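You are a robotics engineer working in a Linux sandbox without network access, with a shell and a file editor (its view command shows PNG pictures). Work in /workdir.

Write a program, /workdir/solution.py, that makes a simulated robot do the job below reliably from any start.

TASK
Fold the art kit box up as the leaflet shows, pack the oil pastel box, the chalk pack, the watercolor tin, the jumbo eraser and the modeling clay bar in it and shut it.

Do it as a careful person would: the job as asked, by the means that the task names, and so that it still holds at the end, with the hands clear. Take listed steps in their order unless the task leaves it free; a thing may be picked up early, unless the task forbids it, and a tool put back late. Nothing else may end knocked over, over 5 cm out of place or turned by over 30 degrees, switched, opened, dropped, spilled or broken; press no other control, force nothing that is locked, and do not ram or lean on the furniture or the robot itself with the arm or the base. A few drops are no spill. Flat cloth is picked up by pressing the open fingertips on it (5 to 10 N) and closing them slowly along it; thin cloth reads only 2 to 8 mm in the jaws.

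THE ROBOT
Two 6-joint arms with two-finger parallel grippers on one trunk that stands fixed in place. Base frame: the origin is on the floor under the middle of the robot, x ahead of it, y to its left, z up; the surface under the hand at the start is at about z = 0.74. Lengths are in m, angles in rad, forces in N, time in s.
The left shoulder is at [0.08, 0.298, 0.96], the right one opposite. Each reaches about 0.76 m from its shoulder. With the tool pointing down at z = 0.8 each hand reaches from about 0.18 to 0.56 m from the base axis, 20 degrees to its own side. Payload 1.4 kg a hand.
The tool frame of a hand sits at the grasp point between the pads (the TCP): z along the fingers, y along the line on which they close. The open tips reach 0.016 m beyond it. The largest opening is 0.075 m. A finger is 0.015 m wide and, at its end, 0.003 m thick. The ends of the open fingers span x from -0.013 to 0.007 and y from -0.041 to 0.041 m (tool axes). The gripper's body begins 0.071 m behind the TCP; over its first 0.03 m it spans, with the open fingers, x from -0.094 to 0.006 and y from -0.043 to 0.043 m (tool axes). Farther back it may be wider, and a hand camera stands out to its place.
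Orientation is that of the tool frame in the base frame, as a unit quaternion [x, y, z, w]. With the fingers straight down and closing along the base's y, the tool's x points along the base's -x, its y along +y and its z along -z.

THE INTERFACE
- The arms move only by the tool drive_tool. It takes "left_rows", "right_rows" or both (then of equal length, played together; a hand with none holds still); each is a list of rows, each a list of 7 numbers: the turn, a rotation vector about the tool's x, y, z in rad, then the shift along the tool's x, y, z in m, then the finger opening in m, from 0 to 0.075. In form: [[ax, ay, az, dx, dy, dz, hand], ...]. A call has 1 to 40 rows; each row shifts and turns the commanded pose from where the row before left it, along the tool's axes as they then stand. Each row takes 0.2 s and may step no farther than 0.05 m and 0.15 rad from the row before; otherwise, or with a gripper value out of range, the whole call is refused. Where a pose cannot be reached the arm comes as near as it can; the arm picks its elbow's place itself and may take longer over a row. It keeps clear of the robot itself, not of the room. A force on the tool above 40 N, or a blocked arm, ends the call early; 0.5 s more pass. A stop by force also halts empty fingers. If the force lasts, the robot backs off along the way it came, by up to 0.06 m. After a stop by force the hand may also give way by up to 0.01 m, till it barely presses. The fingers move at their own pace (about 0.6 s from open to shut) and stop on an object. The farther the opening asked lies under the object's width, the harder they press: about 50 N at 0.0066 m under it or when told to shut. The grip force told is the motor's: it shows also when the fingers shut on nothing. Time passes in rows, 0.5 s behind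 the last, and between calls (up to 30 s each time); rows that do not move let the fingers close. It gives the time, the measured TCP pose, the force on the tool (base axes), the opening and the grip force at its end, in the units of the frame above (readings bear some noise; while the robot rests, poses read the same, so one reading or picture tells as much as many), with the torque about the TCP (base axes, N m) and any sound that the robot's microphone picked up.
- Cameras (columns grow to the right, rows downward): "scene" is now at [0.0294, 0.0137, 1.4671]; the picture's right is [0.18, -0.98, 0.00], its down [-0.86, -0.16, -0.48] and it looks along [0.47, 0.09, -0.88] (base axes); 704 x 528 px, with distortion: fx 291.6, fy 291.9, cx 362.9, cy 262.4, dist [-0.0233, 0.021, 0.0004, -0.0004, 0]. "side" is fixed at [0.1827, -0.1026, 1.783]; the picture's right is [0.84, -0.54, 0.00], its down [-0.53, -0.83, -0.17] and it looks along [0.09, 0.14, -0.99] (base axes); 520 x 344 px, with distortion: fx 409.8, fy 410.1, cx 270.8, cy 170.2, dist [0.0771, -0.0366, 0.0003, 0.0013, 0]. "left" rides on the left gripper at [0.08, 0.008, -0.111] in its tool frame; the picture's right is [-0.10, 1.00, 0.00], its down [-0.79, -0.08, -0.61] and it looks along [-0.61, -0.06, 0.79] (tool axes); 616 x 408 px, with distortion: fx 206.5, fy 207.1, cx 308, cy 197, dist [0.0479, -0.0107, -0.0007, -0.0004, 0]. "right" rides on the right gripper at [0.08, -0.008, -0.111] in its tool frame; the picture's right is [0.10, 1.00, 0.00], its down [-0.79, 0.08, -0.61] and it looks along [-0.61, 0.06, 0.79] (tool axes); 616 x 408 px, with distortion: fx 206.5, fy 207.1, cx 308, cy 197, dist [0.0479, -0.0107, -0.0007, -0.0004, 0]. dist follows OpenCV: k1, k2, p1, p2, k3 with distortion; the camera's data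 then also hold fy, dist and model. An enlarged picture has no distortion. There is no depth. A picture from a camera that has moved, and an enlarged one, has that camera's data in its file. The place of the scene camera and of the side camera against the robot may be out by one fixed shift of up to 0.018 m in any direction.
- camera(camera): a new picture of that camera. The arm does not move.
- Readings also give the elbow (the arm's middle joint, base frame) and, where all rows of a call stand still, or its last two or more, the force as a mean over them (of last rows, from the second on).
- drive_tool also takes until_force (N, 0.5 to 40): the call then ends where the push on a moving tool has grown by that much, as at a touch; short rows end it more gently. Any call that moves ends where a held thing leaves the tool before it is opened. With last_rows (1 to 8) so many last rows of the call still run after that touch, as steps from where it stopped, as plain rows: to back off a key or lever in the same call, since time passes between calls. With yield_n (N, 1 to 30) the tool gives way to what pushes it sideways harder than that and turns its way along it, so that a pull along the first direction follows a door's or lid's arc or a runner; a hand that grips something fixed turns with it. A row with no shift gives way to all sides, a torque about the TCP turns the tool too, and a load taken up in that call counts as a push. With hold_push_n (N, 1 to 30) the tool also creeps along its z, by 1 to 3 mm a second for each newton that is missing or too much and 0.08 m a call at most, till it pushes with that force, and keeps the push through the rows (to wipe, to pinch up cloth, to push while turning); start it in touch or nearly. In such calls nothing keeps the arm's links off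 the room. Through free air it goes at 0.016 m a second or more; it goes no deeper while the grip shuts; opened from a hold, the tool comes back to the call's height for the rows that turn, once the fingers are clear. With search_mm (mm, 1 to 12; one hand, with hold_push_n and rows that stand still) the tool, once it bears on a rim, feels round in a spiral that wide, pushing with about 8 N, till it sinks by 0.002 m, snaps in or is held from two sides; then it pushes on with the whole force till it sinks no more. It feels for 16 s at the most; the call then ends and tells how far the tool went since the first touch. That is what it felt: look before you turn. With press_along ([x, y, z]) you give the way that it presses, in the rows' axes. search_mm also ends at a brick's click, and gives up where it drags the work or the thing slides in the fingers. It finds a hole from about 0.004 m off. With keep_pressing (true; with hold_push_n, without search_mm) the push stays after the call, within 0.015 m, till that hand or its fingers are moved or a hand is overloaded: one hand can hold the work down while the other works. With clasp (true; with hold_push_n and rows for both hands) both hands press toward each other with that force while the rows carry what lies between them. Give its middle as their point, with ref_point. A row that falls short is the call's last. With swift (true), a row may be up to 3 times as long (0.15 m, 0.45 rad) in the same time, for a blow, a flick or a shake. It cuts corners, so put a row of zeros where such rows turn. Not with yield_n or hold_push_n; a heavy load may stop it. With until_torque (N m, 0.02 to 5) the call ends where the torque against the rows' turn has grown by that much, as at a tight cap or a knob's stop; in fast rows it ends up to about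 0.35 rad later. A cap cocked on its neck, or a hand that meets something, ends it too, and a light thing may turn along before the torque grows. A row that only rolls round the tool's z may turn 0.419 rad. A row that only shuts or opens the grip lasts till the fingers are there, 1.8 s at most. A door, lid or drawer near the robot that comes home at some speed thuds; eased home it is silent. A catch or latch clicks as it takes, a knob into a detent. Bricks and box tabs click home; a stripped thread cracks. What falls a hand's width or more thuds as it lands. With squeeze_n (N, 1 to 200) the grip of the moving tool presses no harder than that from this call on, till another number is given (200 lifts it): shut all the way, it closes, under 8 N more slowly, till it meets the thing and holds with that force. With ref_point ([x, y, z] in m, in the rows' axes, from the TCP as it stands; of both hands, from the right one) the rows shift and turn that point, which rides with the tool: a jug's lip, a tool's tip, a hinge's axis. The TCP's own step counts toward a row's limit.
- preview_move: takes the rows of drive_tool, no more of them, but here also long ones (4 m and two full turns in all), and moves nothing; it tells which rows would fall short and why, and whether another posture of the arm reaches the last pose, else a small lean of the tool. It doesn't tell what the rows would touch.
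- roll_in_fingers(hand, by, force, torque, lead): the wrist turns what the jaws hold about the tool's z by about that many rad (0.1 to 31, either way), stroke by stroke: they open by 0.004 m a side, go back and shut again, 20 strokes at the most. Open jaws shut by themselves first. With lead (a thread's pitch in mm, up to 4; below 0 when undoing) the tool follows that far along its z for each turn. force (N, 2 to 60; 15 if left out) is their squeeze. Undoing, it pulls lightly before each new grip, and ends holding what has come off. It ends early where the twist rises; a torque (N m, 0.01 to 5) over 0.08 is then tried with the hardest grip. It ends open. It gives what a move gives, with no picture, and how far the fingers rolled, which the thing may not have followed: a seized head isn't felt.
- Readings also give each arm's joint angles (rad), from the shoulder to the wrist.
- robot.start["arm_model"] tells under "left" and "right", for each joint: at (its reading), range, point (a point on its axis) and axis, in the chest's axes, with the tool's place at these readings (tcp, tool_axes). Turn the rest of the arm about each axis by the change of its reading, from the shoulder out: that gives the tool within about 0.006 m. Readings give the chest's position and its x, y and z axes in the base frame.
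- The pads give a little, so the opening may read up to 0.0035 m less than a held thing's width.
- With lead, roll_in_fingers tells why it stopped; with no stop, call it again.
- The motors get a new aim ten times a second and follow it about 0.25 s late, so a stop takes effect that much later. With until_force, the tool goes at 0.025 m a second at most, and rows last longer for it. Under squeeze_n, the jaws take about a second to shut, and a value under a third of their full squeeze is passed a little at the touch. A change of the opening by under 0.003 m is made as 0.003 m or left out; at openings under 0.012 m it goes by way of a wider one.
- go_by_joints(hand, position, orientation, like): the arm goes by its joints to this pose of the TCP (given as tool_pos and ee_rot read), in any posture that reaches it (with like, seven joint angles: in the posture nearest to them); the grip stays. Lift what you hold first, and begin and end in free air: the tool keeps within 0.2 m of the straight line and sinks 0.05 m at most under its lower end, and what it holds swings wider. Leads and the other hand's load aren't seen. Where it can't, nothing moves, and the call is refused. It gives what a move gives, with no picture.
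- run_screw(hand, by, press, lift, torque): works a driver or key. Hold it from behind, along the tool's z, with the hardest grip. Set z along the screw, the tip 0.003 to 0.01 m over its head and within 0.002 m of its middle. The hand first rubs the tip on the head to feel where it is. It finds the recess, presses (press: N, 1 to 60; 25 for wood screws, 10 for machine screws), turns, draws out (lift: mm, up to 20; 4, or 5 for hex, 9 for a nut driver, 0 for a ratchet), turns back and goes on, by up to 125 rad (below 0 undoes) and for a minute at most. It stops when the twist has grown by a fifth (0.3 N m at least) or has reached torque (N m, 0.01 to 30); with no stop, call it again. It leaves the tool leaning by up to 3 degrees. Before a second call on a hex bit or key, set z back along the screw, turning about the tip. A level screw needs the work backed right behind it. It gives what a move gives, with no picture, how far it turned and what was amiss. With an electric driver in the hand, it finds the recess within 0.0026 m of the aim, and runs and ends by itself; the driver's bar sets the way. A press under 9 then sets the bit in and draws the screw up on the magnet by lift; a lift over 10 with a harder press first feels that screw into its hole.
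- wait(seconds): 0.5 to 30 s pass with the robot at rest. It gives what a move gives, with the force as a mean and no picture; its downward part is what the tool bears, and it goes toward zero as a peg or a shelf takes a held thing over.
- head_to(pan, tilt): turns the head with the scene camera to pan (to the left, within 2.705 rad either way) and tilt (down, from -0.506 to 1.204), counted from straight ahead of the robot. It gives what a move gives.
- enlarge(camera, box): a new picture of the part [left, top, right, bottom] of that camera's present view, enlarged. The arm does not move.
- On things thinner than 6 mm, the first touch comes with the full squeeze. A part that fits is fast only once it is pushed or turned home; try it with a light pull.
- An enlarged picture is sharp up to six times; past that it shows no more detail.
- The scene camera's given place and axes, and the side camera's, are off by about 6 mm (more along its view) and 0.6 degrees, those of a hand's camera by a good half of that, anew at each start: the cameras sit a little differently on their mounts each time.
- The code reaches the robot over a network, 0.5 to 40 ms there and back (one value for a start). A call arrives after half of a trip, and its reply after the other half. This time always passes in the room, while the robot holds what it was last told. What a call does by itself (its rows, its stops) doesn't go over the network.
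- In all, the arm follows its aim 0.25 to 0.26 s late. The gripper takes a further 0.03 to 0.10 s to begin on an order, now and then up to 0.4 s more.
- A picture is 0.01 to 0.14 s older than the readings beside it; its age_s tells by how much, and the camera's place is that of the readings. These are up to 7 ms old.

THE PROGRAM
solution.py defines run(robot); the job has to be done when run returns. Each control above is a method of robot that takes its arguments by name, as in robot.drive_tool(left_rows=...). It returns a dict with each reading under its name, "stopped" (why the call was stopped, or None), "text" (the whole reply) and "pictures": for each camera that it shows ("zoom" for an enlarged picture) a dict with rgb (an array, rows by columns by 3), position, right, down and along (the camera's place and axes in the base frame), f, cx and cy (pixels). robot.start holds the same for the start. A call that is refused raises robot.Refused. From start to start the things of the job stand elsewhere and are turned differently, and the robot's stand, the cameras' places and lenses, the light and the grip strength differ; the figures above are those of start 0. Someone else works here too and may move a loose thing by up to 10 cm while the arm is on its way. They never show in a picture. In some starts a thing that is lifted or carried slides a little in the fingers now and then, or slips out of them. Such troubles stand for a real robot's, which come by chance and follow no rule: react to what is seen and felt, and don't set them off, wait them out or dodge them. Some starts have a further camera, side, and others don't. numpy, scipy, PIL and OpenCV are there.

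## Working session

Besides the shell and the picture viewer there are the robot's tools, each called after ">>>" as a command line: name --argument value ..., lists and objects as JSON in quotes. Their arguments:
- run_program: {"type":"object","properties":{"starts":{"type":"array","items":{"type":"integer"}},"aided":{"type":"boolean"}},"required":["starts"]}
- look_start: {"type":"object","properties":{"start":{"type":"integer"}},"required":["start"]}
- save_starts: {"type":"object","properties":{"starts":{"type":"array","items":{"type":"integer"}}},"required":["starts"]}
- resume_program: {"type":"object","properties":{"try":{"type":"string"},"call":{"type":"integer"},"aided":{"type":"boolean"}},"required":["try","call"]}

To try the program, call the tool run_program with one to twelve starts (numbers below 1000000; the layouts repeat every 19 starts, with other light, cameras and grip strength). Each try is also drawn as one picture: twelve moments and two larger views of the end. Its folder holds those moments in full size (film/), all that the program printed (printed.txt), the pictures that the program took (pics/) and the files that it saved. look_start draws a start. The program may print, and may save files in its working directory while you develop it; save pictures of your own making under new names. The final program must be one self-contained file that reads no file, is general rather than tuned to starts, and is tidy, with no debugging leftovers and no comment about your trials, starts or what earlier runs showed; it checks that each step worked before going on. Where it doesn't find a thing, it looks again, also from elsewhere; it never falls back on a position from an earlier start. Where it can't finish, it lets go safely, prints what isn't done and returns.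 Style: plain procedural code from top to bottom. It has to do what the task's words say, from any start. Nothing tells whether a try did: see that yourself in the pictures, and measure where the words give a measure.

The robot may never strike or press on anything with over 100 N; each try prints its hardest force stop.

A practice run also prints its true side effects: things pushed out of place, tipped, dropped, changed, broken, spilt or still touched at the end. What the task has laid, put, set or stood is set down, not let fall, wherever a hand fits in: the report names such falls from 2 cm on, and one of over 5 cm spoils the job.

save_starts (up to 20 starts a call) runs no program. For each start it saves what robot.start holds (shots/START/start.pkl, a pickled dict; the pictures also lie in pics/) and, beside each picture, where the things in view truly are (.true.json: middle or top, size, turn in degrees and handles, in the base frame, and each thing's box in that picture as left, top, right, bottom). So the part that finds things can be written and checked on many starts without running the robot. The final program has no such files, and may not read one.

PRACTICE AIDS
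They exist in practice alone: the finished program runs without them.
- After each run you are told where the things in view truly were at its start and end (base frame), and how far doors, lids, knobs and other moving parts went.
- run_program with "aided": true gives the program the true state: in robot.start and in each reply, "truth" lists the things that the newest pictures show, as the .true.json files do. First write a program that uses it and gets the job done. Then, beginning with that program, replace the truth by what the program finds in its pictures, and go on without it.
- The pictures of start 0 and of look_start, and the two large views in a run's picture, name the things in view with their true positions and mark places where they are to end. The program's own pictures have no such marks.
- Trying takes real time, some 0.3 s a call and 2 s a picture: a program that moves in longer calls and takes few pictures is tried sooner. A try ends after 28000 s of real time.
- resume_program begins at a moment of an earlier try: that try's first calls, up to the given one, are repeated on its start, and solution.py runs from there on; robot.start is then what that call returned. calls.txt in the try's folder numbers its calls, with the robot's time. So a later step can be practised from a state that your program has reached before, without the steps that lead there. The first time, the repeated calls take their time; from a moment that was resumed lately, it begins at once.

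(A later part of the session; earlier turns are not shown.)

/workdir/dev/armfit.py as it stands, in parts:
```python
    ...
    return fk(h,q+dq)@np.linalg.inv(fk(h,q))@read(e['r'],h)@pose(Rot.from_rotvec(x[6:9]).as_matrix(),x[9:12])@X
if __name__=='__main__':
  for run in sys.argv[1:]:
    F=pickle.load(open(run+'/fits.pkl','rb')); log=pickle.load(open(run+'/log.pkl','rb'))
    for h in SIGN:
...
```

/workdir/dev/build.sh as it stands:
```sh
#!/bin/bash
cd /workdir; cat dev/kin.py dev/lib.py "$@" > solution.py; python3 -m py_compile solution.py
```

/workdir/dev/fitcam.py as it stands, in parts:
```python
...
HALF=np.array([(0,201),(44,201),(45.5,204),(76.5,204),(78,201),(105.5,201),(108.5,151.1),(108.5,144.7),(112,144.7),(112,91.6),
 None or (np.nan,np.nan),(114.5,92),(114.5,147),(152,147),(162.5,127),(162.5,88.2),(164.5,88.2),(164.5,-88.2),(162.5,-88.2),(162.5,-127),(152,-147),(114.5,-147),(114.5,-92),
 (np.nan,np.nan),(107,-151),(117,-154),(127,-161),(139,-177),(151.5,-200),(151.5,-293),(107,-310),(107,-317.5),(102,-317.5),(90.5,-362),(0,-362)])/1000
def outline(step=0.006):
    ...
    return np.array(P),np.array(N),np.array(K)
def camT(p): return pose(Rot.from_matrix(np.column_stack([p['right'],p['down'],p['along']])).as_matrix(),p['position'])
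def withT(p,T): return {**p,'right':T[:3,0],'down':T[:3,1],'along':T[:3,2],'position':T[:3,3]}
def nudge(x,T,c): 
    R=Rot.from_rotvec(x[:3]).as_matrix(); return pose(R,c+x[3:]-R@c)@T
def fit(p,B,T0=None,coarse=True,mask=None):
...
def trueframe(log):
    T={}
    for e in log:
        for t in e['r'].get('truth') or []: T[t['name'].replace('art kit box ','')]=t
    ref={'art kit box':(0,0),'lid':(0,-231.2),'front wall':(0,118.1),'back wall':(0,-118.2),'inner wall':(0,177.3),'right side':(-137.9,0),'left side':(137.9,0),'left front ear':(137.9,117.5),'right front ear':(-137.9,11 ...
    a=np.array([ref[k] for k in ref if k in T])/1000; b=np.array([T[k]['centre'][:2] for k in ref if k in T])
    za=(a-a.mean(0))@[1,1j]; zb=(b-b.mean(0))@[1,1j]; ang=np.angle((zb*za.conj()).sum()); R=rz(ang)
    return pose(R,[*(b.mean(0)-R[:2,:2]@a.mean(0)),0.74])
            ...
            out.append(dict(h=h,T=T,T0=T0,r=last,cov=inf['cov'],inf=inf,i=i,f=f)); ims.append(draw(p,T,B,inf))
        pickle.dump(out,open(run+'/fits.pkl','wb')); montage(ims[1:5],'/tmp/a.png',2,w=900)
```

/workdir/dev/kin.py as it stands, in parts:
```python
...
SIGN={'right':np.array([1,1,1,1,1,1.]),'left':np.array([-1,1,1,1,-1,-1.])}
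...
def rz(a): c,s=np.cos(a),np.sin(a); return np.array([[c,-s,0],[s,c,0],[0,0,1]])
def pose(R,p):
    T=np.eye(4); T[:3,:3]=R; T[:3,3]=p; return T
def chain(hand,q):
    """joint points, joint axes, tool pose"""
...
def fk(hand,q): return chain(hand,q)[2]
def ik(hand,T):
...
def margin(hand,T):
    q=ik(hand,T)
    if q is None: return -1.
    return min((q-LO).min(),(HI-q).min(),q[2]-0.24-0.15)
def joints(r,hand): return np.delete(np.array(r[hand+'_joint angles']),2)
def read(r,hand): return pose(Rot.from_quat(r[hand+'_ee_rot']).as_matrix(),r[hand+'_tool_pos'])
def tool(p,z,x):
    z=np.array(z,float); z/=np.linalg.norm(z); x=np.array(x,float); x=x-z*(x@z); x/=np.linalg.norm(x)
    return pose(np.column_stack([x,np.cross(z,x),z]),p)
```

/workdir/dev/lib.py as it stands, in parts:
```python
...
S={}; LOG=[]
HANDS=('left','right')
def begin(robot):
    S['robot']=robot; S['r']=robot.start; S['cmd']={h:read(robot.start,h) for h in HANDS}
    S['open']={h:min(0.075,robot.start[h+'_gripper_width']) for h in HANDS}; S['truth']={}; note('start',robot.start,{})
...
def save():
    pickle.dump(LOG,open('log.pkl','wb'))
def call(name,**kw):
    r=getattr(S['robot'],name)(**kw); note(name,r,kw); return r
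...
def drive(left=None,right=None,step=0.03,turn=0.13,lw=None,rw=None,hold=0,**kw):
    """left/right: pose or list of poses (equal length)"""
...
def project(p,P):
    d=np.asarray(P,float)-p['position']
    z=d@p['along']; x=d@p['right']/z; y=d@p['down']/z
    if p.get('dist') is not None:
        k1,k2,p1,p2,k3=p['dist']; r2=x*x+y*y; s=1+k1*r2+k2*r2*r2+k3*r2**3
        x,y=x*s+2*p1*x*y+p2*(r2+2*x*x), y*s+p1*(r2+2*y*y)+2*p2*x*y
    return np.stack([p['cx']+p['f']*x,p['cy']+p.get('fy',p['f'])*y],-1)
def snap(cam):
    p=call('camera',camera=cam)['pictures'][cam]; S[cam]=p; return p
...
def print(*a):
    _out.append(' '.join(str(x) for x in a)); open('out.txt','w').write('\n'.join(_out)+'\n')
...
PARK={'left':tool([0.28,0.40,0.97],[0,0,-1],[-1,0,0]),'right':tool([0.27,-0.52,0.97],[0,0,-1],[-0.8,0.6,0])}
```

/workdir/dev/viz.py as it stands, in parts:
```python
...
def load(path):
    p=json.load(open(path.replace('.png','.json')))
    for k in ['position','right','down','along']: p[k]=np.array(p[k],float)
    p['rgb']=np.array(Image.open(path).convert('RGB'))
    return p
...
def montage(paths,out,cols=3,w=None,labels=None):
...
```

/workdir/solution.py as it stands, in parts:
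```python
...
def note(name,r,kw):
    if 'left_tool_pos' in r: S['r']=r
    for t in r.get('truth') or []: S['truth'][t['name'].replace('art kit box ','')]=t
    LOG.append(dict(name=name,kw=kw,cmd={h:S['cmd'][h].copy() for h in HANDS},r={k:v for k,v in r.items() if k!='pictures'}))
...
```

```bash
cd /workdir; cat > dev/bundle.py <<'E'
import sys; sys.path.insert(0,'/workdir/dev')
from fitcam import *
np.set_printoptions(precision=2,suppress=True,linewidth=200)
P,N,K=outline(); nv=len(HALF)
# per-segment offset and tilt
ks=sorted(set(K)); S=np.zeros(len(P))
for k in ks:
    a,b=HALF[k],HALF[k+1]; m=K==k; S[m]=((np.c_[np.abs(P[m,0]),P[m,1]]-a)@(b-a))/((b-a)@(b-a))
views=[]
for ri,run in enumerate(sys.argv[1:]):
    F=pickle.load(open(run+'/fits.pkl','rb')); B=trueframe(pickle.load(open(run+'/log.pkl','rb')))
    for e in F:
        p=load(e['f']); p.pop('rgb'); views.append((e,p,B,ri))
ng=2*len(ks)+2+4*8*1
cams={}
def resid(v,x,g):
    e,p,B,ri=v; inf=e['inf']; ok=inf['ok'].copy(); ok[ok]=np.abs(inf['r'])<1.5
    ki=np.searchsorted(ks,K); d=g[2*ki]*(1-S)+g[2*ki+1]*S
    Q=np.c_[P+N*d[:,None],0.003-inf['see']*g[2*len(ks)]][ok]; Q=Q@B[:3,:3].T+B[:3,3]
    N3=np.c_[N,np.zeros(len(P))][ok]@B[:3,:3].T
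    p=dict(p); o=2*len(ks)+2
    c=cams.setdefault(e['h'] if e['h'] in SIGN else 'z',len(cams)); 
    if e['h'] in SIGN:
        w=g[o+8*c:o+8*c+8]; p['f']*=1+w[0]; p['fy']*=1+w[0]; p['cx']+=w[1]*200; p['cy']+=w[2]*200; p['dist']=np.array(p['dist'])+[w[3],w[4],0,0,0]
    q=withT(p,nudge(x,e['T'],e['T'][:3,3])); a=project(q,Q); t=project(q,Q+0.001*np.cross([0,0,1],N3))-a; b=project(q,Q+0.001*N3)-a
    n=np.c_[t[:,1],-t[:,0]]; n/=np.linalg.norm(n,axis=1)[:,None]; n*=np.sign((n*b).sum(1))[:,None]
    return ((a-inf['m'][ok])*n).sum(1)+g[2*len(ks)+1]*200
g=np.zeros(ng); X=np.zeros((len(views),6))
for it in range(4):
    H=np.diag(np.r_[[1/0.001]*(2*len(ks)),1/0.003,1/0.005,[1/0.02]*32]**2)*0.09; b=-H@g; keep=[]; allr=[]
    for i,v in enumerate(views):
        r=resid(v,X[i],g); w=1/np.sqrt(1+(r/0.4)**2); allr.append(r)
        Jx=np.array([(resid(v,X[i]+1e-6*np.eye(6)[k],g)-r)/1e-6 for k in range(6)]).T*w[:,None]
        Jg=np.array([(resid(v,X[i],g+1e-6*np.eye(ng)[k])-r)/1e-6 for k in range(ng)]).T*w[:,None]; r=r*w
        A=np.linalg.inv(Jx.T@Jx); C=Jx.T@Jg
        H+=Jg.T@Jg-C.T@A@C; b+=-Jg.T@r+C.T@A@Jx.T@r; keep.append((A,C,Jx.T@r))
    dg=np.linalg.solve(H,b); g+=dg
    for i,(A,C,c) in enumerate(keep): X[i]+=A@(-c-C@dg)
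    print(np.median(np.abs(np.concatenate(allr))))
for i,k in enumerate(ks): print(HALF[k]*1000,HALF[k+1]*1000,g[2*i:2*i+2]*1000)
print('side',g[2*len(ks)]*1000,'bias px',g[2*len(ks)+1]*200); print(cams); print(g[2*len(ks)+2:].reshape(-1,8)[:3,:5]*[100,200,200,100,100])
for ri,run in enumerate(sys.argv[1:]):
    F=[{**v[0],'T':nudge(X[i],v[0]['T'],v[0]['T'][:3,3])} for i,v in enumerate(views) if v[3]==ri]
    pickle.dump(F,open(run+'/fits2.pkl','wb'))
E
python3 dev/bundle.py runs/004_start9 runs/004_start7 runs/004_start2; sed -i "s#/fits.pkl#/fits2.pkl#; s/for use in \[.*\]:$/for use in [(1,0,0,0),(1,0,1,0),(1,0,1,1)]:/; s/if use in\[.*\]: print/if use==(1,0,1,0): print/" dev/armfit.py; python3 dev/armfit.py runs/004_start9 runs/004_start7 runs/004_start2
```

```text
0.18436865850642586
0.13617085809678464
0.1332697871996945
0.13294919778805128
[  0. 201.] [ 44. 201.] [0.36 0.28]
[ 45.5 204. ] [ 76.5 204. ] [0.33 0.37]
[ 78. 201.] [105.5 201. ] [0.36 0.31]
[105.5 201. ] [108.5 151.1] [-0.02 -0.27]
[112.  144.7] [112.   91.6] [ 0.2  -0.02]
[114.5 147. ] [152. 147.] [0.11 0.01]
[152. 147.] [162.5 127. ] [ 0.07 -0.47]
[162.5 127. ] [162.5  88.2] [-0.46 -0.59]
[164.5  88.2] [164.5 -88.2] [-0.67 -0.74]
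[162.5 -88.2] [ 162.5 -127. ] [-0.67 -0.54]
[ 162.5 -127. ] [ 152. -147.] [0.06 0.44]
[ 152. -147.] [ 114.5 -147. ] [1.18 1.26]
[ 107. -151.] [ 117. -154.] [0.21 0.21]
[ 117. -154.] [ 127. -161.] [0.04 0.11]
[ 127. -161.] [ 139. -177.] [-0.14  0.21]
[ 139. -177.] [ 151.5 -200. ] [ 0.17 -0.18]
[ 151.5 -200. ] [ 151.5 -293. ] [-0.19 -0.09]
[ 151.5 -293. ] [ 107. -310.] [-0.06  0.59]
[ 102.  -317.5] [  90.5 -362. ] [-0.11 -0.34]
[  90.5 -362. ] [   0. -362.] [-0.28 -0.25]
side 0.11771945015616182 bias px -0.11772343122238425
{'z': 0, 'right': 1, 'left': 2}
[[ 0.    0.    0.    0.    0.  ]
 [ 0.18  0.08  0.37 -0.15  0.04]
 [ 0.05  0.12  0.2  -0.22  0.05]]
_start9 right (1, 0, 0, 0) cost 200 rms deg [0.18 0.26 0.16] mm [1.45 1.69 0.82]
_start9 right (1, 0, 1, 0) cost 158 rms deg [0.19 0.23 0.08] mm [1.26 1.57 0.8 ]
      off [ 0.84 -1.54  0.95 -2.16  1.28  0.8 ] he [ 0.31 -0.28  0.02] [-2.59 -2.61 -2.6 ] comp [ 0.    0.11  0.13  0.47 -0.15  0.  ] [-0.16 -0.1  -0.08 -0.08 -0.04 -0.04]
_start9 right (1, 0, 1, 1) cost 128 rms deg [0.17 0.18 0.09] mm [1.06 1.28 0.78]
_start9 left (1, 0, 0, 0) cost 266 rms deg [0.14 0.21 0.25] mm [1.06 0.84 1.12]
_start9 left (1, 0, 1, 0) cost 215 rms deg [0.1  0.17 0.22] mm [0.85 0.57 1.03]
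      off [-0.6  -1.26  0.94 -1.12 -0.98  0.21] he [-0.06  0.01 -0.03] [ 1.18  0.61 -2.55] comp [-0.    0.09  0.08  0.59 -0.39 -0.  ] [-0.13 -0.05  0.04  0.04 -0.12 -0.05]
_start9 left (1, 0, 1, 1) cost 159 rms deg [0.09 0.16 0.21] mm [0.93 0.54 0.71]
_start7 right (1, 0, 0, 0) cost 189 rms deg [0.18 0.2  0.15] mm [1.1  1.27 0.94]
_start7 right (1, 0, 1, 0) cost 167 rms deg [0.18 0.19 0.09] mm [1.1  1.14 0.85]
      off [ 0.19 -1.21  0.48 -2.09  0.04  1.27] he [-0.06  0.09  0.04] [-5.06  0.14 -3.76] comp [0.   0.09 0.21 0.41 0.17 0.  ] [-0.12 -0.07 -0.06 -0.03 -0.03 -0.05]
_start7 right (1, 0, 1, 1) cost 116 rms deg [0.17 0.13 0.12] mm [0.74 0.89 1.07]
_start7 left (1, 0, 0, 0) cost 189 rms deg [0.12 0.16 0.17] mm [1.26 0.76 0.66]
_start7 left (1, 0, 1, 0) cost 105 rms deg [0.1  0.16 0.12] mm [0.85 0.63 0.64]
      off [ 0.31  0.32 -0.14  0.61  0.32 -5.09] he [ 0.08 -0.15  0.21] [3.57 0.9  1.68] comp [-0.    0.05 -0.21  0.9   0.92 -0.  ] [-0.14 -0.02  0.08 -0.05  0.03 -0.08]
_start7 left (1, 0, 1, 1) cost 72 rms deg [0.09 0.11 0.11] mm [0.72 0.47 0.51]
_start2 right (1, 0, 0, 0) cost 188 rms deg [0.15 0.17 0.12] mm [1.1  1.19 0.79]
_start2 right (1, 0, 1, 0) cost 158 rms deg [0.16 0.16 0.1 ] mm [1.   1.12 0.7 ]
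      off [ 0.23  0.58 -2.01  2.14  1.28 -0.58] he [0.04 0.21 0.04] [-4.03 -0.06  5.09] comp [-0.   -0.02  0.13  0.85  0.36  0.  ] [-0.08  0.03  0.05 -0.09  0.05 -0.02]
_start2 right (1, 0, 1, 1) cost 125 rms deg [0.17 0.17 0.14] mm [0.85 0.95 0.69]
_start2 left (1, 0, 0, 0) cost 154 rms deg [0.15 0.18 0.2 ] mm [0.84 2.17 1.19]
_start2 left (1, 0, 1, 0) cost 127 rms deg [0.16 0.19 0.16] mm [0.62 2.   1.16]
      off [-0.61  0.28 -0.94  0.28 -1.07  2.01] he [-0.25  0.1  -0.03] [-1.16 -0.76 -3.2 ] comp [ 0.    0.    0.25  0.1   1.24 -0.  ] [-0.08  0.03  0.04 -0.    0.01 -0.1 ]
_start2 left (1, 0, 1, 1) cost 77 rms deg [0.19 0.17 0.16] mm [0.69 1.77 1.02]
```

```bash
cd /workdir; cat > dev/cal9.py <<'E'
CAL={'right':dict(off=np.radians([0.84,-1.54,0.95,-2.16,1.28,0.8]),comp=np.radians([0,0.11,0.13,0.47,0,0]),he=pose(Rot.from_rotvec(np.radians([0.31,-0.28,0.02])).as_matrix(),[-0.00259,-0.00261,-0.0026])),
     'left':dict(off=np.radians([-0.6,-1.26,0.94,-1.12,-0.98,0.21]),comp=np.radians([0,0.09,0.08,0.59,0,0]),he=pose(Rot.from_rotvec(np.radians([-0.06,0.01,-0.03])).as_matrix(),[0.00118,0.00061,-0.00255]))}
def grav(h,q):
    pts,ax,T=chain(h,q)
    ms=[(1.24,(pts[1]+pts[2])/2,2),(0.85,(pts[2]+pts[3])/2,3),(0.46,(pts[3]+pts[4])/2,4),(0.35,pts[4],5),(0.65,(T@[-0.044,0,-0.09,1])[:3],6)]
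    return np.array([sum(m*np.cross(c-pts[j],[0,0,-9.81])@ax[j] for m,c,k in ms if j<k) for j in range(6)])
def to_true(h,T):
    q=ik(h,T); return fk(h,q+CAL[h]['off']+CAL[h]['comp']*grav(h,q))
def to_cmd(h,T):
    q=ik(h,T); return fk(h,q-CAL[h]['off']-CAL[h]['comp']*grav(h,q))
E
python3 - <<'E'
import sys; sys.path.insert(0,'/workdir/dev')
from fitcam import *
exec(open('/workdir/dev/cal9.py').read())
log=pickle.load(open('runs/003_start9/log.pkl','rb'))
B=trueframe(pickle.load(open('runs/004_start9/log.pkl','rb')))
p=load('runs/002_start9/pics/009_zoom.png'); T,inf=fit(p,B,coarse=False); print(T[:3,3]-p['position'],np.median(abs(inf['r'])))
ims=[]
for f,i,ax in [('021',16,1),('026',21,0),('031',26,0),('036',31,1)]:
    q=withT(load(f'runs/003_start9/pics/{f}_zoom.png'),T); M=to_true('right',read(log[i]['r'],'right')); s=4
    A,Z=np.meshgrid(np.arange(-110*s,110*s)/s/1000 if ax==1 else np.arange(-110*s,110*s)/s/1000,np.arange(-150*s,30*s)/s/1000)
    w=log[i]['r']['right_gripper_width']/2*np.sign((T[:3,3]-M[:3,3])@M[:3,1])
    P=np.stack([A,0*A+w,Z],-1) if ax==0 else np.stack([0*A-0.003,A,Z],-1)
    m=project(q,P@M[:3,:3].T+M[:3,3]).astype(np.float32)-0.5
    im=cv2.remap(q['rgb'],m[...,0],m[...,1],cv2.INTER_CUBIC); im=(255*(im/255.)**0.6).astype(np.uint8)
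    for k in range(-100,101,20): cv2.line(im,((k+110)*s,0),((k+110)*s,180*s),(255,255,0) if k else (255,0,0),1); cv2.putText(im,str(k),((k+110)*s+2,25),0,0.4,(255,0,0))
    for k in range(-140,30,20): cv2.line(im,(0,(k+150)*s),(220*s,(k+150)*s),(255,255,0) if k else (255,0,0),1); cv2.putText(im,str(k),(2,(k+150)*s-2),0,0.4,(255,0,0))
    ims.append(im)
montage([ims[0],ims[2]],'/tmp/a.png',2)
E
```

```text
[-0.00865942 -0.01419787  0.00526048] 0.243844725951491
```

View /tmp/a.png

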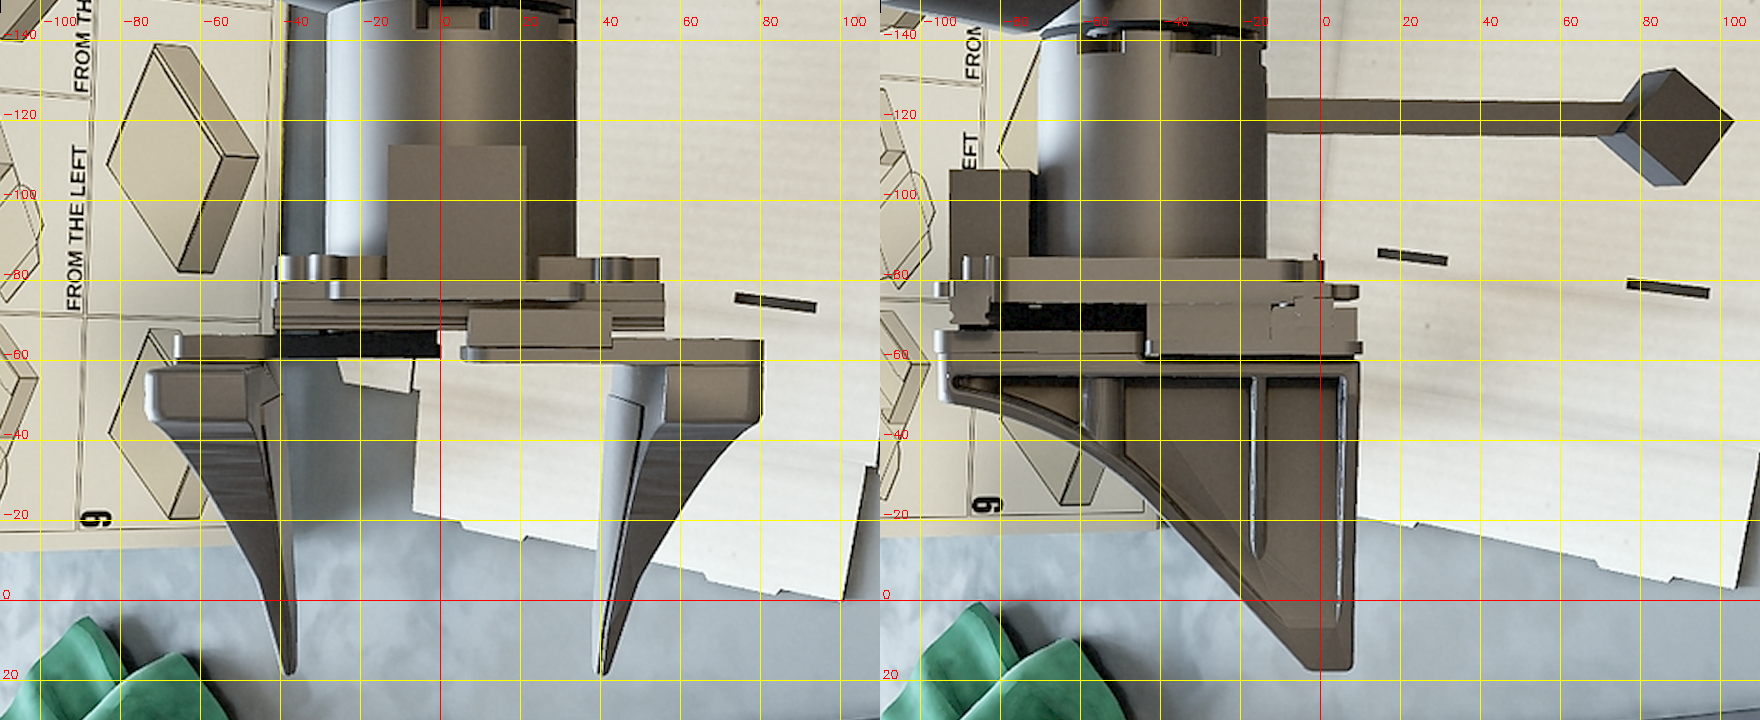

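```bash
cd /workdir
cat > dev/hl.py <<'E'
B=pose(rz(np.radians(-7.7)),[0.394,-0.123,0.740])
TIP=np.array([0.001,0,0.016])
U,V,Z=np.eye(3)
def tip(p,z=-Z,x=-U,y=0.0):
    """pose (box frame, mm) of the tool whose fingertip point is at p"""
    T=tool(np.array(p,float)/1000,z,x); T[:3,3]-=T[:3,:3]@(TIP+[0,y/1000,0]); return T
def go(left=None,right=None,**kw):
    a={}
    for h,p in (('left',left),('right',right)):
        if p is not None:
            p=p if isinstance(p,list) else [p]
            for T in p:
                if margin(h,B@T)<0.03: print('   margin',h,ik(h,B@T))
            a[h]=[to_cmd(h,B@T) for T in p]
    return drive(**a,**kw)
def where(h):
    return (np.linalg.inv(B)@to_true(h,read(S['r'],h))@[*TIP,1])[:3]*1000
def st(tag,hands=HANDS):
    r=S['r']; s=f"{len(LOG)-1} {tag}"
    for h in hands:
        c=(np.linalg.inv(B)@to_true(h,S['cmd'][h])@[*TIP,1])[:3]*1000
        s+=f" | {h[0]} {np.round(where(h),1)} cmd {np.round(c)} F {np.round(B[:3,:3].T@r[h+'_force'])}"
    print(s)
    T={t['name'].replace('art kit box ',''):t for t in LOG[-1]['r'].get('truth') or []}; b=T.get('art kit box',{})
    print('       ',b.get('centre'),b.get('yaw'),b.get('tilt'),{''.join(w[0] for w in n.split()):t['now'] for n,t in T.items() if abs(t.get('now',0))>0.5})
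def W(p): return (B@[*(np.array(p)/1000),1])[:3]
def dirv(a,d,up=Z): a=np.radians(a); return np.cos(a)*np.array(d,float)+np.sin(a)*np.array(up,float)
E
cat > dev/e3.py <<'E'
def run(robot):
    begin(robot)
    call('head_to',pan=-0.2,tilt=1.1)
    drive(PARK['left'],PARK['right'],step=0.045); snap('side'); snap('scene')
    go(tip([20,50,60],x=dirv(-30,V,U)),tip([-180,0,60],x=-V),lw=0,rw=0)
    go(tip([20,50,-6],x=dirv(-30,V,U)),tip([-176,0,8],x=-V),step=0.015); st('down')
    for z in [4,2,0,-2]: go(right=tip([-176,0,z],x=-V)); st('z',['right'])
    for u in [-170,-166,-163,-160]: go(right=tip([u,0,-1],x=-V)); st('u',['right'])
    snap('right')
    for a in [5,10,15,20,30,40]:
        go(right=tip(np.array([-111.2-3,0,0])+46*dirv(a,-U),x=-V),step=0.004); st(f'a{a}',['right'])
    snap('right'); snap('side')
    go(right=tip([-180,0,40],x=-V)); snap('side'); st('released')
    save()
E
dev/build.sh dev/cal9.py dev/hl.py dev/e3.py
```

```text
(no output)
```

>>> run_program --starts '[9]' --aided true

```text
start 9: the program crashed; ended at 4 s after 4 calls; force stops 0; side effects: none; picture: runs/005_start9/film.png
truly, at the start (base frame, m): art kit box middle [0.394, -0.123, 0.741], turned 172.0 degrees; oil pastel box middle [0.494, 0.243, 0.754], turned -76.0 degrees; art kit box inside top [0.394, -0.125, 0.743], turned 172.0 degrees; chalk pack middle [0.416, 0.239, 0.755], turned -80.0 degrees; watercolor tin middle [0.347, 0.213, 0.753], turned -76.0 degrees; jumbo eraser middle [0.281, 0.212, 0.754], turned -80.0 degrees; modeling clay bar middle [0.227, 0.188, 0.755], turned -76.0 degrees; art kit box right side middle [0.257, -0.105, 0.741], turned to 0.0 degrees (shut 90.0, open 0.0); art kit box right front ear middle [0.273,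 0.012, 0.741], turned to -0.0 degrees (shut 90.0, open 0.0); art kit box front wall middle [0.41, -0.006, 0.741], turned to -0.0 degrees (shut 90.0, open 0.0); art kit box wall top middle [0.414, 0.024, 0.741], turned to -0.0 degrees (shut 90.0, open 0.0); supplies mat middle [0.366, 0.223, 0.742], turned -78.0 degrees; art kit box right back ear middle [0.242, -0.221, 0.741], turned to 0.0 degrees (shut 90.0, open 0.0); art kit box inner wall middle [0.418, 0.053, 0.741], turned to -0.0 degrees (shut 90.0, open 0.0); art kit box back wall middle [0.378, -0.24, 0.741], turned to -0.0 degrees (shut 90.0, open 0.0); art kit box left front ear middle [0.546, -0.025, 0.741], turned to -0.0 degrees (shut 90.0, open 0.0)
truly, at the end (base frame, m): art kit box middle [0.394, -0.123, 0.741], turned 172.0 degrees; oil pastel box middle [0.494, 0.243, 0.754], turned -76.0 degrees; art kit box inside top [0.394, -0.125, 0.743], turned 172.0 degrees; chalk pack middle [0.416, 0.239, 0.755], turned -80.0 degrees; watercolor tin middle [0.347, 0.213, 0.753], turned -76.0 degrees; jumbo eraser middle [0.281, 0.212, 0.754], turned -80.0 degrees; modeling clay bar middle [0.227, 0.188, 0.755], turned -76.0 degrees; art kit box lid flap middle [0.349, -0.46, 0.741], turned to 0.0 degrees (shut 90.0, open 0.0); art kit box right lid wing middle [0.236, -0.339, 0.741], turned to 0.0 degrees (shut 90.0, open 0.0); supplies mat middle [0.366, 0.223, 0.742], turned -78.0 degrees; art kit box lid middle [0.363, -0.352, 0.741], turned to 0.0 degrees (shut 90.0, open 0.0); art kit box left lid wing middle [0.49, -0.373, 0.741], turned to 0.0 degrees (shut 90.0, open 0.0); art kit box right back ear middle [0.242, -0.221, 0.741], turned to 0.0 degrees (shut 90.0, open 0.0); art kit box back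 wall middle [0.378, -0.24, 0.741], turned to -0.0 degrees (shut 90.0, open 0.0); art kit box left back ear middle [0.515, -0.258, 0.741], turned to 0.0 degrees (shut 90.0, open 0.0); art kit box inner wall middle [0.418, 0.053, 0.741], turned to -0.0 degrees (shut 90.0, open 0.0)
truly, parts that move: art kit box right side turns from 90 (shut) to 0 (open) degrees: 0 at the start, 0 to 0 on the way, 0 at the end; art kit box right front ear turns from 90 (shut) to 0 (open) degrees: -0 at the start, -0 to -0 on the way, -0 at the end; art kit box front wall turns from 90 (shut) to 0 (open) degrees: -0 at the start, -0 to -0 on the way, -0 at the end; art kit box wall top turns from 90 (shut) to 0 (open) degrees: -0 at the start, -0 to -0 on the way, -0 at the end; art kit box right back ear turns from 90 (shut) to 0 (open) degrees: 0 at the start, 0 to 0 on the way, 0 at the end; art kit box inner wall turns from 90 (shut) to 0 (open) degrees: -0 at the start, -0 to -0 on the way, -0 at the end; art kit box back wall turns from 90 (shut) to 0 (open) degrees: -0 at the start, -0 to -0 on the way, -0 at the end; art kit box left front ear turns from 90 (shut) to 0 (open) degrees: -0 at the start, -0 to -0 on the way, -0 at the end
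Traceback (most recent call last):
  File "solution.py", line 155, in run
    go(tip([20,50,60],x=dirv(-30,V,U)),tip([-180,0,60],x=-V),lw=0,rw=0)
    ~~^^^^^^^^^^^^^^^^^^^^^^^^^^^^^^^^^^^^^^^^^^^^^^^^^^^^^^^^^^^^^^^^^
  File "solution.py", line 137, in go
    a[h]=[to_cmd(h,B@T) for T in p]
          ~~~~~~^^^^^^^
  File "solution.py", line 123, in to_cmd
    q=ik(h,T); return fk(h,q-CAL[h]['off']-CAL[h]['comp']*grav(h,q))
                           ~^~~~~~~~~~~~~~
TypeError: unsupported operand type(s) for -: 'NoneType' and 'float'
```

```bash
cd /workdir; R=$(ls -dt runs/* | head -1); echo $R; cat $R/out.txt
```

```text
runs/005_start9
   margin left None
```

```bash
cd /workdir; cat > dev/mock.py <<'E'
"""dry run: perfect tracking, reports joint-limit trouble"""
import sys, pickle, runpy, os, json, glob; sys.path.insert(0,'/workdir/dev')
from kin import *
class Refused(Exception): pass
class Mock:
    Refused=Refused
    def __init__(s,start):
        s.start=start; s.r={k:v for k,v in start.items() if k!='pictures'}; s.T={h:read(start,h) for h in SIGN}; s.n=0; s.t=0
    def reply(s,**k):
        s.n+=1; r=dict(s.r); r['time']=round(s.t,1); r['text']=''; r['stopped']=None; r['pictures']={}
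        for h in SIGN:
            r[h+'_tool_pos']=list(s.T[h][:3,3]); r[h+'_ee_rot']=list(Rot.from_matrix(s.T[h][:3,:3]).as_quat()); q=ik(h,s.T[h])
            if q is not None: r[h+'_joint angles']=list(np.insert(q,2,0))
        r.update(k); return r
    def drive_tool(s,left_rows=None,right_rows=None,**k):
        for h,rows in (('left',left_rows),('right',right_rows)):
            bad=None
            for a in rows or []:
                s.T[h]=s.T[h]@pose(Rot.from_rotvec(a[:3]).as_matrix(),a[3:6]); s.r[h+'_gripper_width']=a[6]
                if margin(h,s.T[h])<0.005: bad=(ik(h,s.T[h]),s.T[h][:3,3])
            if bad is not None: sys.stdout.write(f'LIMIT call {s.n+1} {h} {bad}\n')
        s.t+=0.2*len(left_rows or right_rows)+0.5
        return s.reply()
    def go_by_joints(s,hand,position,orientation,**k):
        s.T[hand]=pose(Rot.from_quat(orientation).as_matrix(),position); return s.reply()
    def camera(s,camera): return s.reply(pictures={camera:s.start['pictures'][camera]})
    def enlarge(s,camera,box): return s.reply(pictures={'zoom':s.start['pictures'][camera]})
    def head_to(s,**k): return s.reply()
    def wait(s,**k): return s.reply()
if __name__=='__main__':
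    st=pickle.load(open(f'/workdir/shots/{sys.argv[1]}/start.pkl','rb'))
    st['truth']=[t for f in glob.glob(f'/workdir/shots/{sys.argv[1]}/pics/*.true.json') for t in json.load(open(f))['things']]
    if len(sys.argv)>3:
        log=pickle.load(open(sys.argv[2]+'/log.pkl','rb')); st.update([e for e in log[:int(sys.argv[3])+1] if 'left_tool_pos' in e['r']][-1]['r'])
    os.makedirs('/tmp/mock',exist_ok=True); os.chdir('/tmp/mock'); m=Mock(st)
    runpy.run_path('/workdir/solution.py')['run'](m); print('mock ok',m.n,'calls',round(m.t),'s'); os.system('grep margin out.txt | head')
E
sed -i 's/tip(\[20,50,\([-0-9]*\)\],x=dirv(-30,V,U))/tip([20,50,\1],z=dirv(60,[0.5,-0.87,0],-Z),x=V)/' dev/e3.py; dev/build.sh dev/cal9.py dev/hl.py dev/e3.py; python3 dev/mock.py 9
```

```text
mock ok 25 calls 21 s
```

>>> run_program --starts '[9]' --aided true

```text
start 9: the program ran to its end; ended at 21 s after 25 calls; force stops 0; side effects: art box is still touched; picture: runs/006_start9/film.png
truly, at the start (base frame, m): art kit box middle [0.394, -0.123, 0.741], turned 172.0 degrees; oil pastel box middle [0.494, 0.243, 0.754], turned -76.0 degrees; art kit box inside top [0.394, -0.125, 0.743], turned 172.0 degrees; chalk pack middle [0.416, 0.239, 0.755], turned -80.0 degrees; watercolor tin middle [0.347, 0.213, 0.753], turned -76.0 degrees; jumbo eraser middle [0.281, 0.212, 0.754], turned -80.0 degrees; modeling clay bar middle [0.227, 0.188, 0.755], turned -76.0 degrees; art kit box right side middle [0.257, -0.105, 0.741], turned to 0.0 degrees (shut 90.0, open 0.0); art kit box right front ear middle [0.273, 0.012, 0.741], turned to -0.0 degrees (shut 90.0, open 0.0); art kit box front wall middle [0.41, -0.006, 0.741], turned to -0.0 degrees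 (shut 90.0, open 0.0); art kit box wall top middle [0.414, 0.024, 0.741], turned to -0.0 degrees (shut 90.0, open 0.0); supplies mat middle [0.366, 0.223, 0.742], turned -78.0 degrees; art kit box right back ear middle [0.242, -0.221, 0.741], turned to 0.0 degrees (shut 90.0, open 0.0); art kit box inner wall middle [0.418, 0.053, 0.741], turned to -0.0 degrees (shut 90.0, open 0.0); art kit box back wall middle [0.378, -0.24, 0.741], turned to -0.0 degrees (shut 90.0, open 0.0); art kit box left front ear middle [0.546, -0.025, 0.741], turned to -0.0 degrees (shut 90.0, open 0.0)
truly, at the end (base frame, m): art kit box middle [0.395, -0.124, 0.741], turned 172.0 degrees; oil pastel box middle [0.494, 0.243, 0.754], turned -76.0 degrees; art kit box inside top [0.394, -0.125, 0.743], turned 172.0 degrees; chalk pack middle [0.416, 0.239, 0.755], turned -80.0 degrees; watercolor tin middle [0.347, 0.213, 0.753], turned -76.0 degrees; jumbo eraser middle [0.281, 0.212, 0.754], turned -80.0 degrees; modeling clay bar middle [0.227, 0.188, 0.755], turned -76.0 degrees; art kit box right side middle [0.258, -0.105, 0.741], turned to 0.0 degrees (shut 90.0, open 0.0); art kit box front wall middle [0.411, -0.006, 0.742], turned to 0.0 degrees (shut 90.0, open 0.0); art kit box wall top middle [0.415, 0.023, 0.742], turned to -0.0 degrees (shut 90.0, open 0.0); art kit box right front ear middle [0.274, 0.011, 0.742], turned to 0.0 degrees (shut 90.0, open 0.0); art kit box left side middle [0.532, -0.142, 0.742], turned to 0.0 degrees (shut 90.0, open 0.0); art kit box inner wall middle [0.418, 0.052, 0.742], turned to -0.0 degrees (shut 90.0, open 0.0); art kit box left front ear middle [0.547, -0.026, 0.742], turned to 0.0 degrees (shut 90.0, open 0.0); art kit box right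 back ear middle [0.242, -0.222, 0.741], turned to 0.0 degrees (shut 90.0, open 0.0); art kit box back wall middle [0.379, -0.241, 0.742], turned to 0.0 degrees (shut 90.0, open 0.0)
truly, parts that move: art kit box right side turns from 90 (shut) to 0 (open) degrees: 0 at the start, 0 to 0 on the way, 0 at the end; art kit box right front ear turns from 90 (shut) to 0 (open) degrees: -0 at the start, -0 to -0 on the way, 0 at the end; art kit box front wall turns from 90 (shut) to 0 (open) degrees: -0 at the start, -0 to -0 on the way, 0 at the end; art kit box wall top turns from 90 (shut) to 0 (open) degrees: -0 at the start, -0 to -0 on the way, -0 at the end; art kit box right back ear turns from 90 (shut) to 0 (open) degrees: 0 at the start, 0 to 0 on the way, 0 at the end; art kit box inner wall turns from 90 (shut) to 0 (open) degrees: -0 at the start, -0 to -0 on the way, -0 at the end; art kit box back wall turns from 90 (shut) to 0 (open) degrees: -0 at the start, -0 to -0 on the way, 0 at the end; art kit box left front ear turns from 90 (shut) to 0 (open) degrees: -0 at the start, -0 to -0 on the way, 0 at the end
```

```bash
cd /workdir; R=$(ls -dt runs/* | head -1); echo $R; cat $R/out.txt
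```

```text
runs/006_start9
   ! None ["right hand out of reach, approached as far as the arm can: row 18 (row 18: the arm would meet the robot's body; short by 0.013 m and 0.052 rad)"]
6 down | l [28.  44.4  5. ] cmd [20. 50. -6.] F [ 1. -0.  4.] | r [-174.4    3.7   10.2] cmd [-176.    0.    8.] F [ 0. -2.  2.]
        [0.395, -0.124, 0.741] 172.0 0 {}
7 z | r [-174.2    4.8    6.2] cmd [-176.    0.    4.] F [ 0. -2.  2.]
        [0.395, -0.124, 0.741] 172.0 0 {}
8 z | r [-173.8    5.5    3.8] cmd [-176.    0.    2.] F [ 1. -1.  2.]
        [0.395, -0.124, 0.741] 172.0 0 {}
9 z | r [-173.6    6.3    3.3] cmd [-176.    0.   -0.] F [ 1. -1.  1.]
        [0.395, -0.124, 0.741] 172.0 0 {}
10 z | r [-173.2    7.2    0.8] cmd [-176.    0.   -2.] F [1. 1. 0.]
        [0.395, -0.124, 0.741] 172.0 0 {}
11 u | r [-171.5    5.8    0.6] cmd [-170.    0.   -1.] F [-3. -2.  3.]
        [0.395, -0.124, 0.741] 172.0 0 {}
12 u | r [-170.     5.3    0.3] cmd [-166.    0.   -1.] F [-2.  1.  2.]
        [0.395, -0.124, 0.741] 172.0 0 {}
13 u | r [-168.3    5.1    0.4] cmd [-163.    0.   -1.] F [-3. -2.  1.]
        [0.395, -0.124, 0.741] 172.0 0 {}
   ! None ['right hand out of reach, approached as far as the arm can: row 1 (row 1: the arm would meet the other arm; short by 0.003 m and 0.0 rad)']
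14 u | r [-168.2    5.2    0.4] cmd [-168.    5.    0.] F [-3. -2.  1.]
        [0.395, -0.124, 0.741] 172.0 0 {}
   ! None ['right hand out of reach, approached as far as the arm can: row 1 (row 1: the arm would meet the other arm; short by 0.004 m and 0.0 rad)']
16 a5 | r [-168.2    5.2    0.4] cmd [-168.    5.    0.] F [-3. -2.  1.]
        [0.395, -0.124, 0.741] 172.0 0 {}
   ! None ['right hand out of reach, approached as far as the arm can: row 1 (row 1: the arm would meet the other arm; short by 0.003 m and 0.0 rad)']
17 a10 | r [-168.1    5.2    0.4] cmd [-168.    5.    0.] F [-3. -3.  1.]
        [0.395, -0.124, 0.741] 172.0 0 {}
   ! None ['right hand out of reach, approached as far as the arm can: row 1 (row 1: the arm would meet the other arm; short by 0.004 m and 0.0 rad)']
18 a15 | r [-168.1    5.2    0.4] cmd [-168.    5.    0.] F [-2. -1.  2.]
        [0.395, -0.124, 0.741] 172.0 0 {}
   ! None ['right hand out of reach, approached as far as the arm can: row 1 (row 1: the arm would meet the other arm; short by 0.004 m and 0.0 rad)']
19 a20 | r [-168.1    5.2    0.4] cmd [-168.    5.    0.] F [-3. -2.  2.]
        [0.395, -0.124, 0.741] 172.0 0 {}
   ! None ['right hand out of reach, approached as far as the arm can: row 1 (row 1: the arm would meet the other arm; short by 0.003 m and 0.0 rad)']
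20 a30 | r [-168.     5.2    0.4] cmd [-168.    5.    0.] F [-2. -2.  1.]
        [0.395, -0.124, 0.741] 172.0 0 {}
   ! None ['right hand out of reach, approached as far as the arm can: row 1 (row 1: the arm would meet the other arm; short by 0.004 m and 0.0 rad)']
21 a40 | r [-168.     5.2    0.4] cmd [-168.    5.    0.] F [-3. -1.  2.]
        [0.395, -0.124, 0.741] 172.0 0 {}
   ! None ['right hand out of reach, approached as far as the arm can: row 1 (row 1: the arm would meet the other arm; short by 0.021 m and 0.017 rad)']
25 released | l [28.  44.2  4.8] cmd [20. 50. -6.] F [-0.  0.  5.] | r [-168.     5.2    0.4] cmd [-168.    5.    0.] F [-3. -2.  2.]
        [0.395, -0.124, 0.741] 172.0 0 {}
```

```bash
cd /workdir; ls runs/006_start9/pics/*.png runs/006_start9/film; python3 - <<'E'
import sys; sys.path.insert(0,'/workdir/dev')
from viz import *
R='runs/006_start9/'
f=sorted(glob.glob(R+'film/*'))
print(Image.open(f[-1]).size, Image.open(R+'film.png').size)
E
```

```text
runs/006_start9/pics/000_left.png
runs/006_start9/pics/000_right.png
runs/006_start9/pics/000_scene.png
runs/006_start9/pics/000_side.png
runs/006_start9/pics/003_side.png
runs/006_start9/pics/004_scene.png
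runs/006_start9/pics/017_right.png
runs/006_start9/pics/025_right.png
runs/006_start9/pics/026_side.png
runs/006_start9/pics/028_side.png

runs/006_start9/film:
00_0s.png
01_0s.png
02_4s.png
03_4s.png
04_10s.png
05_10s.png
06_15s.png
07_15s.png
08_20s.png
09_20s.png
10_21s.png
11_21s.png
(640, 400) (1280, 1000)
```

View /workdir/runs/006_start9/film.png

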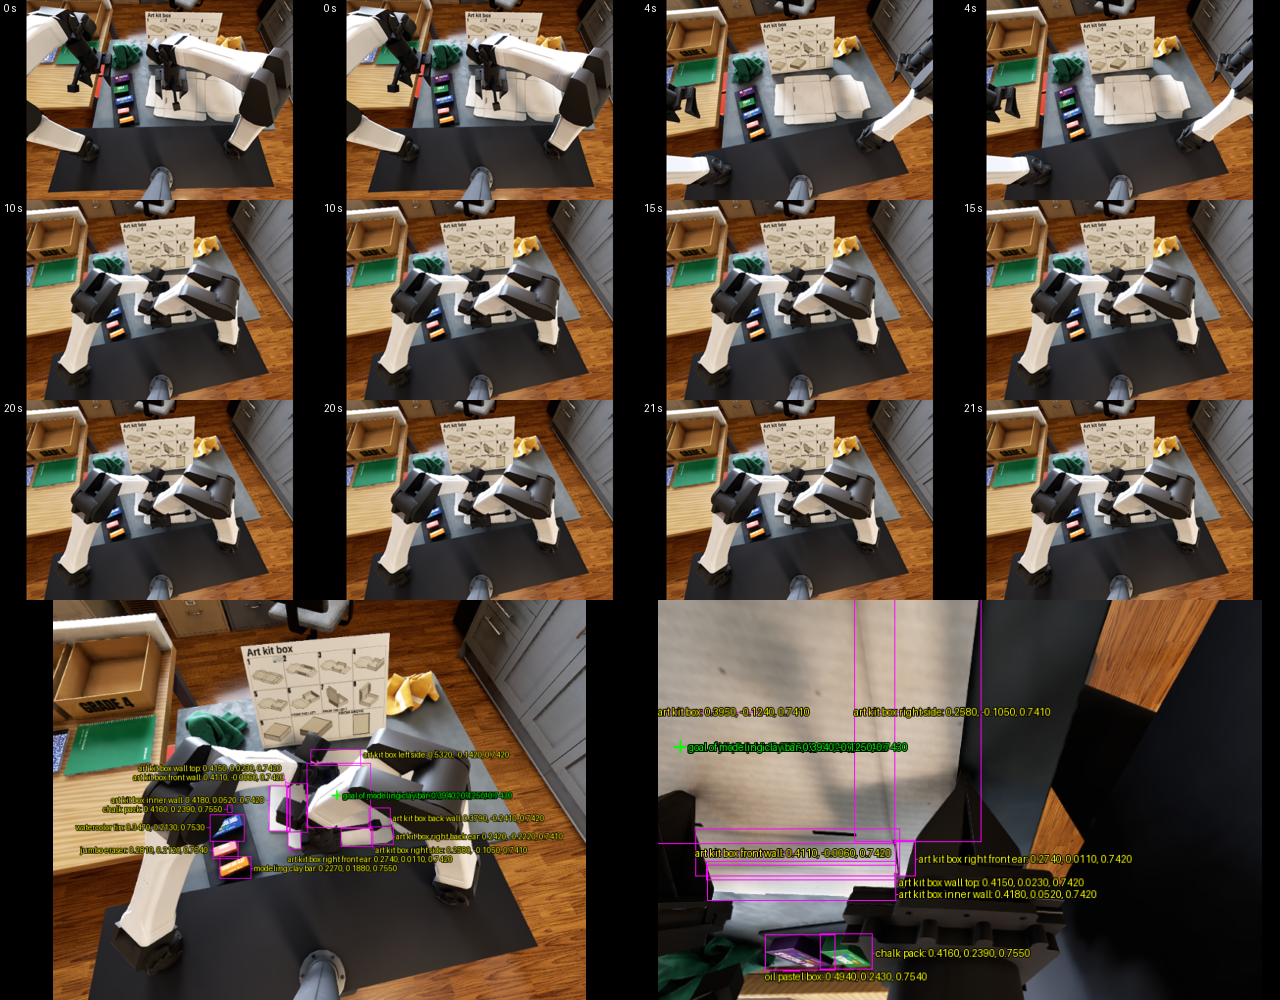

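```bash
cd /workdir; cat > dev/e3.py <<'E'
def run(robot):
    begin(robot)
    call('head_to',pan=-0.2,tilt=1.1)
    drive(PARK['left'],PARK['right'],step=0.045); snap('side'); snap('scene')
    L=lambda z: tip([40,70,z],z=dirv(50,[0.2,-1,0],-Z),x=V)
    R=lambda p: tip(p,z=dirv(75,V,-Z),x=-V)
    go(L(60),R([-178,-40,60]),lw=0,rw=0)
    go(L(-10),R([-174,-40,8]),step=0.015); st('down')
    for z in [2,-3]: go(right=R([-174,-40,z])); st('z',['right'])
    for u in [-168,-163,-158]: go(right=R([u,-40,-2])); st('u',['right'])
    snap('right')
    for a in [5,10,15,20,30,40]:
        go(right=R(np.array([-111.2-3,-40,0])+44*dirv(a,-U)),step=0.004); st(f'a{a}',['right'])
    snap('right')
    go(right=R([-180,-40,40])); snap('right'); st('released')
    save()
E
dev/build.sh dev/cal9.py dev/hl.py dev/e3.py; python3 dev/mock.py 9
```

```text
mock ok 21 calls 17 s
```

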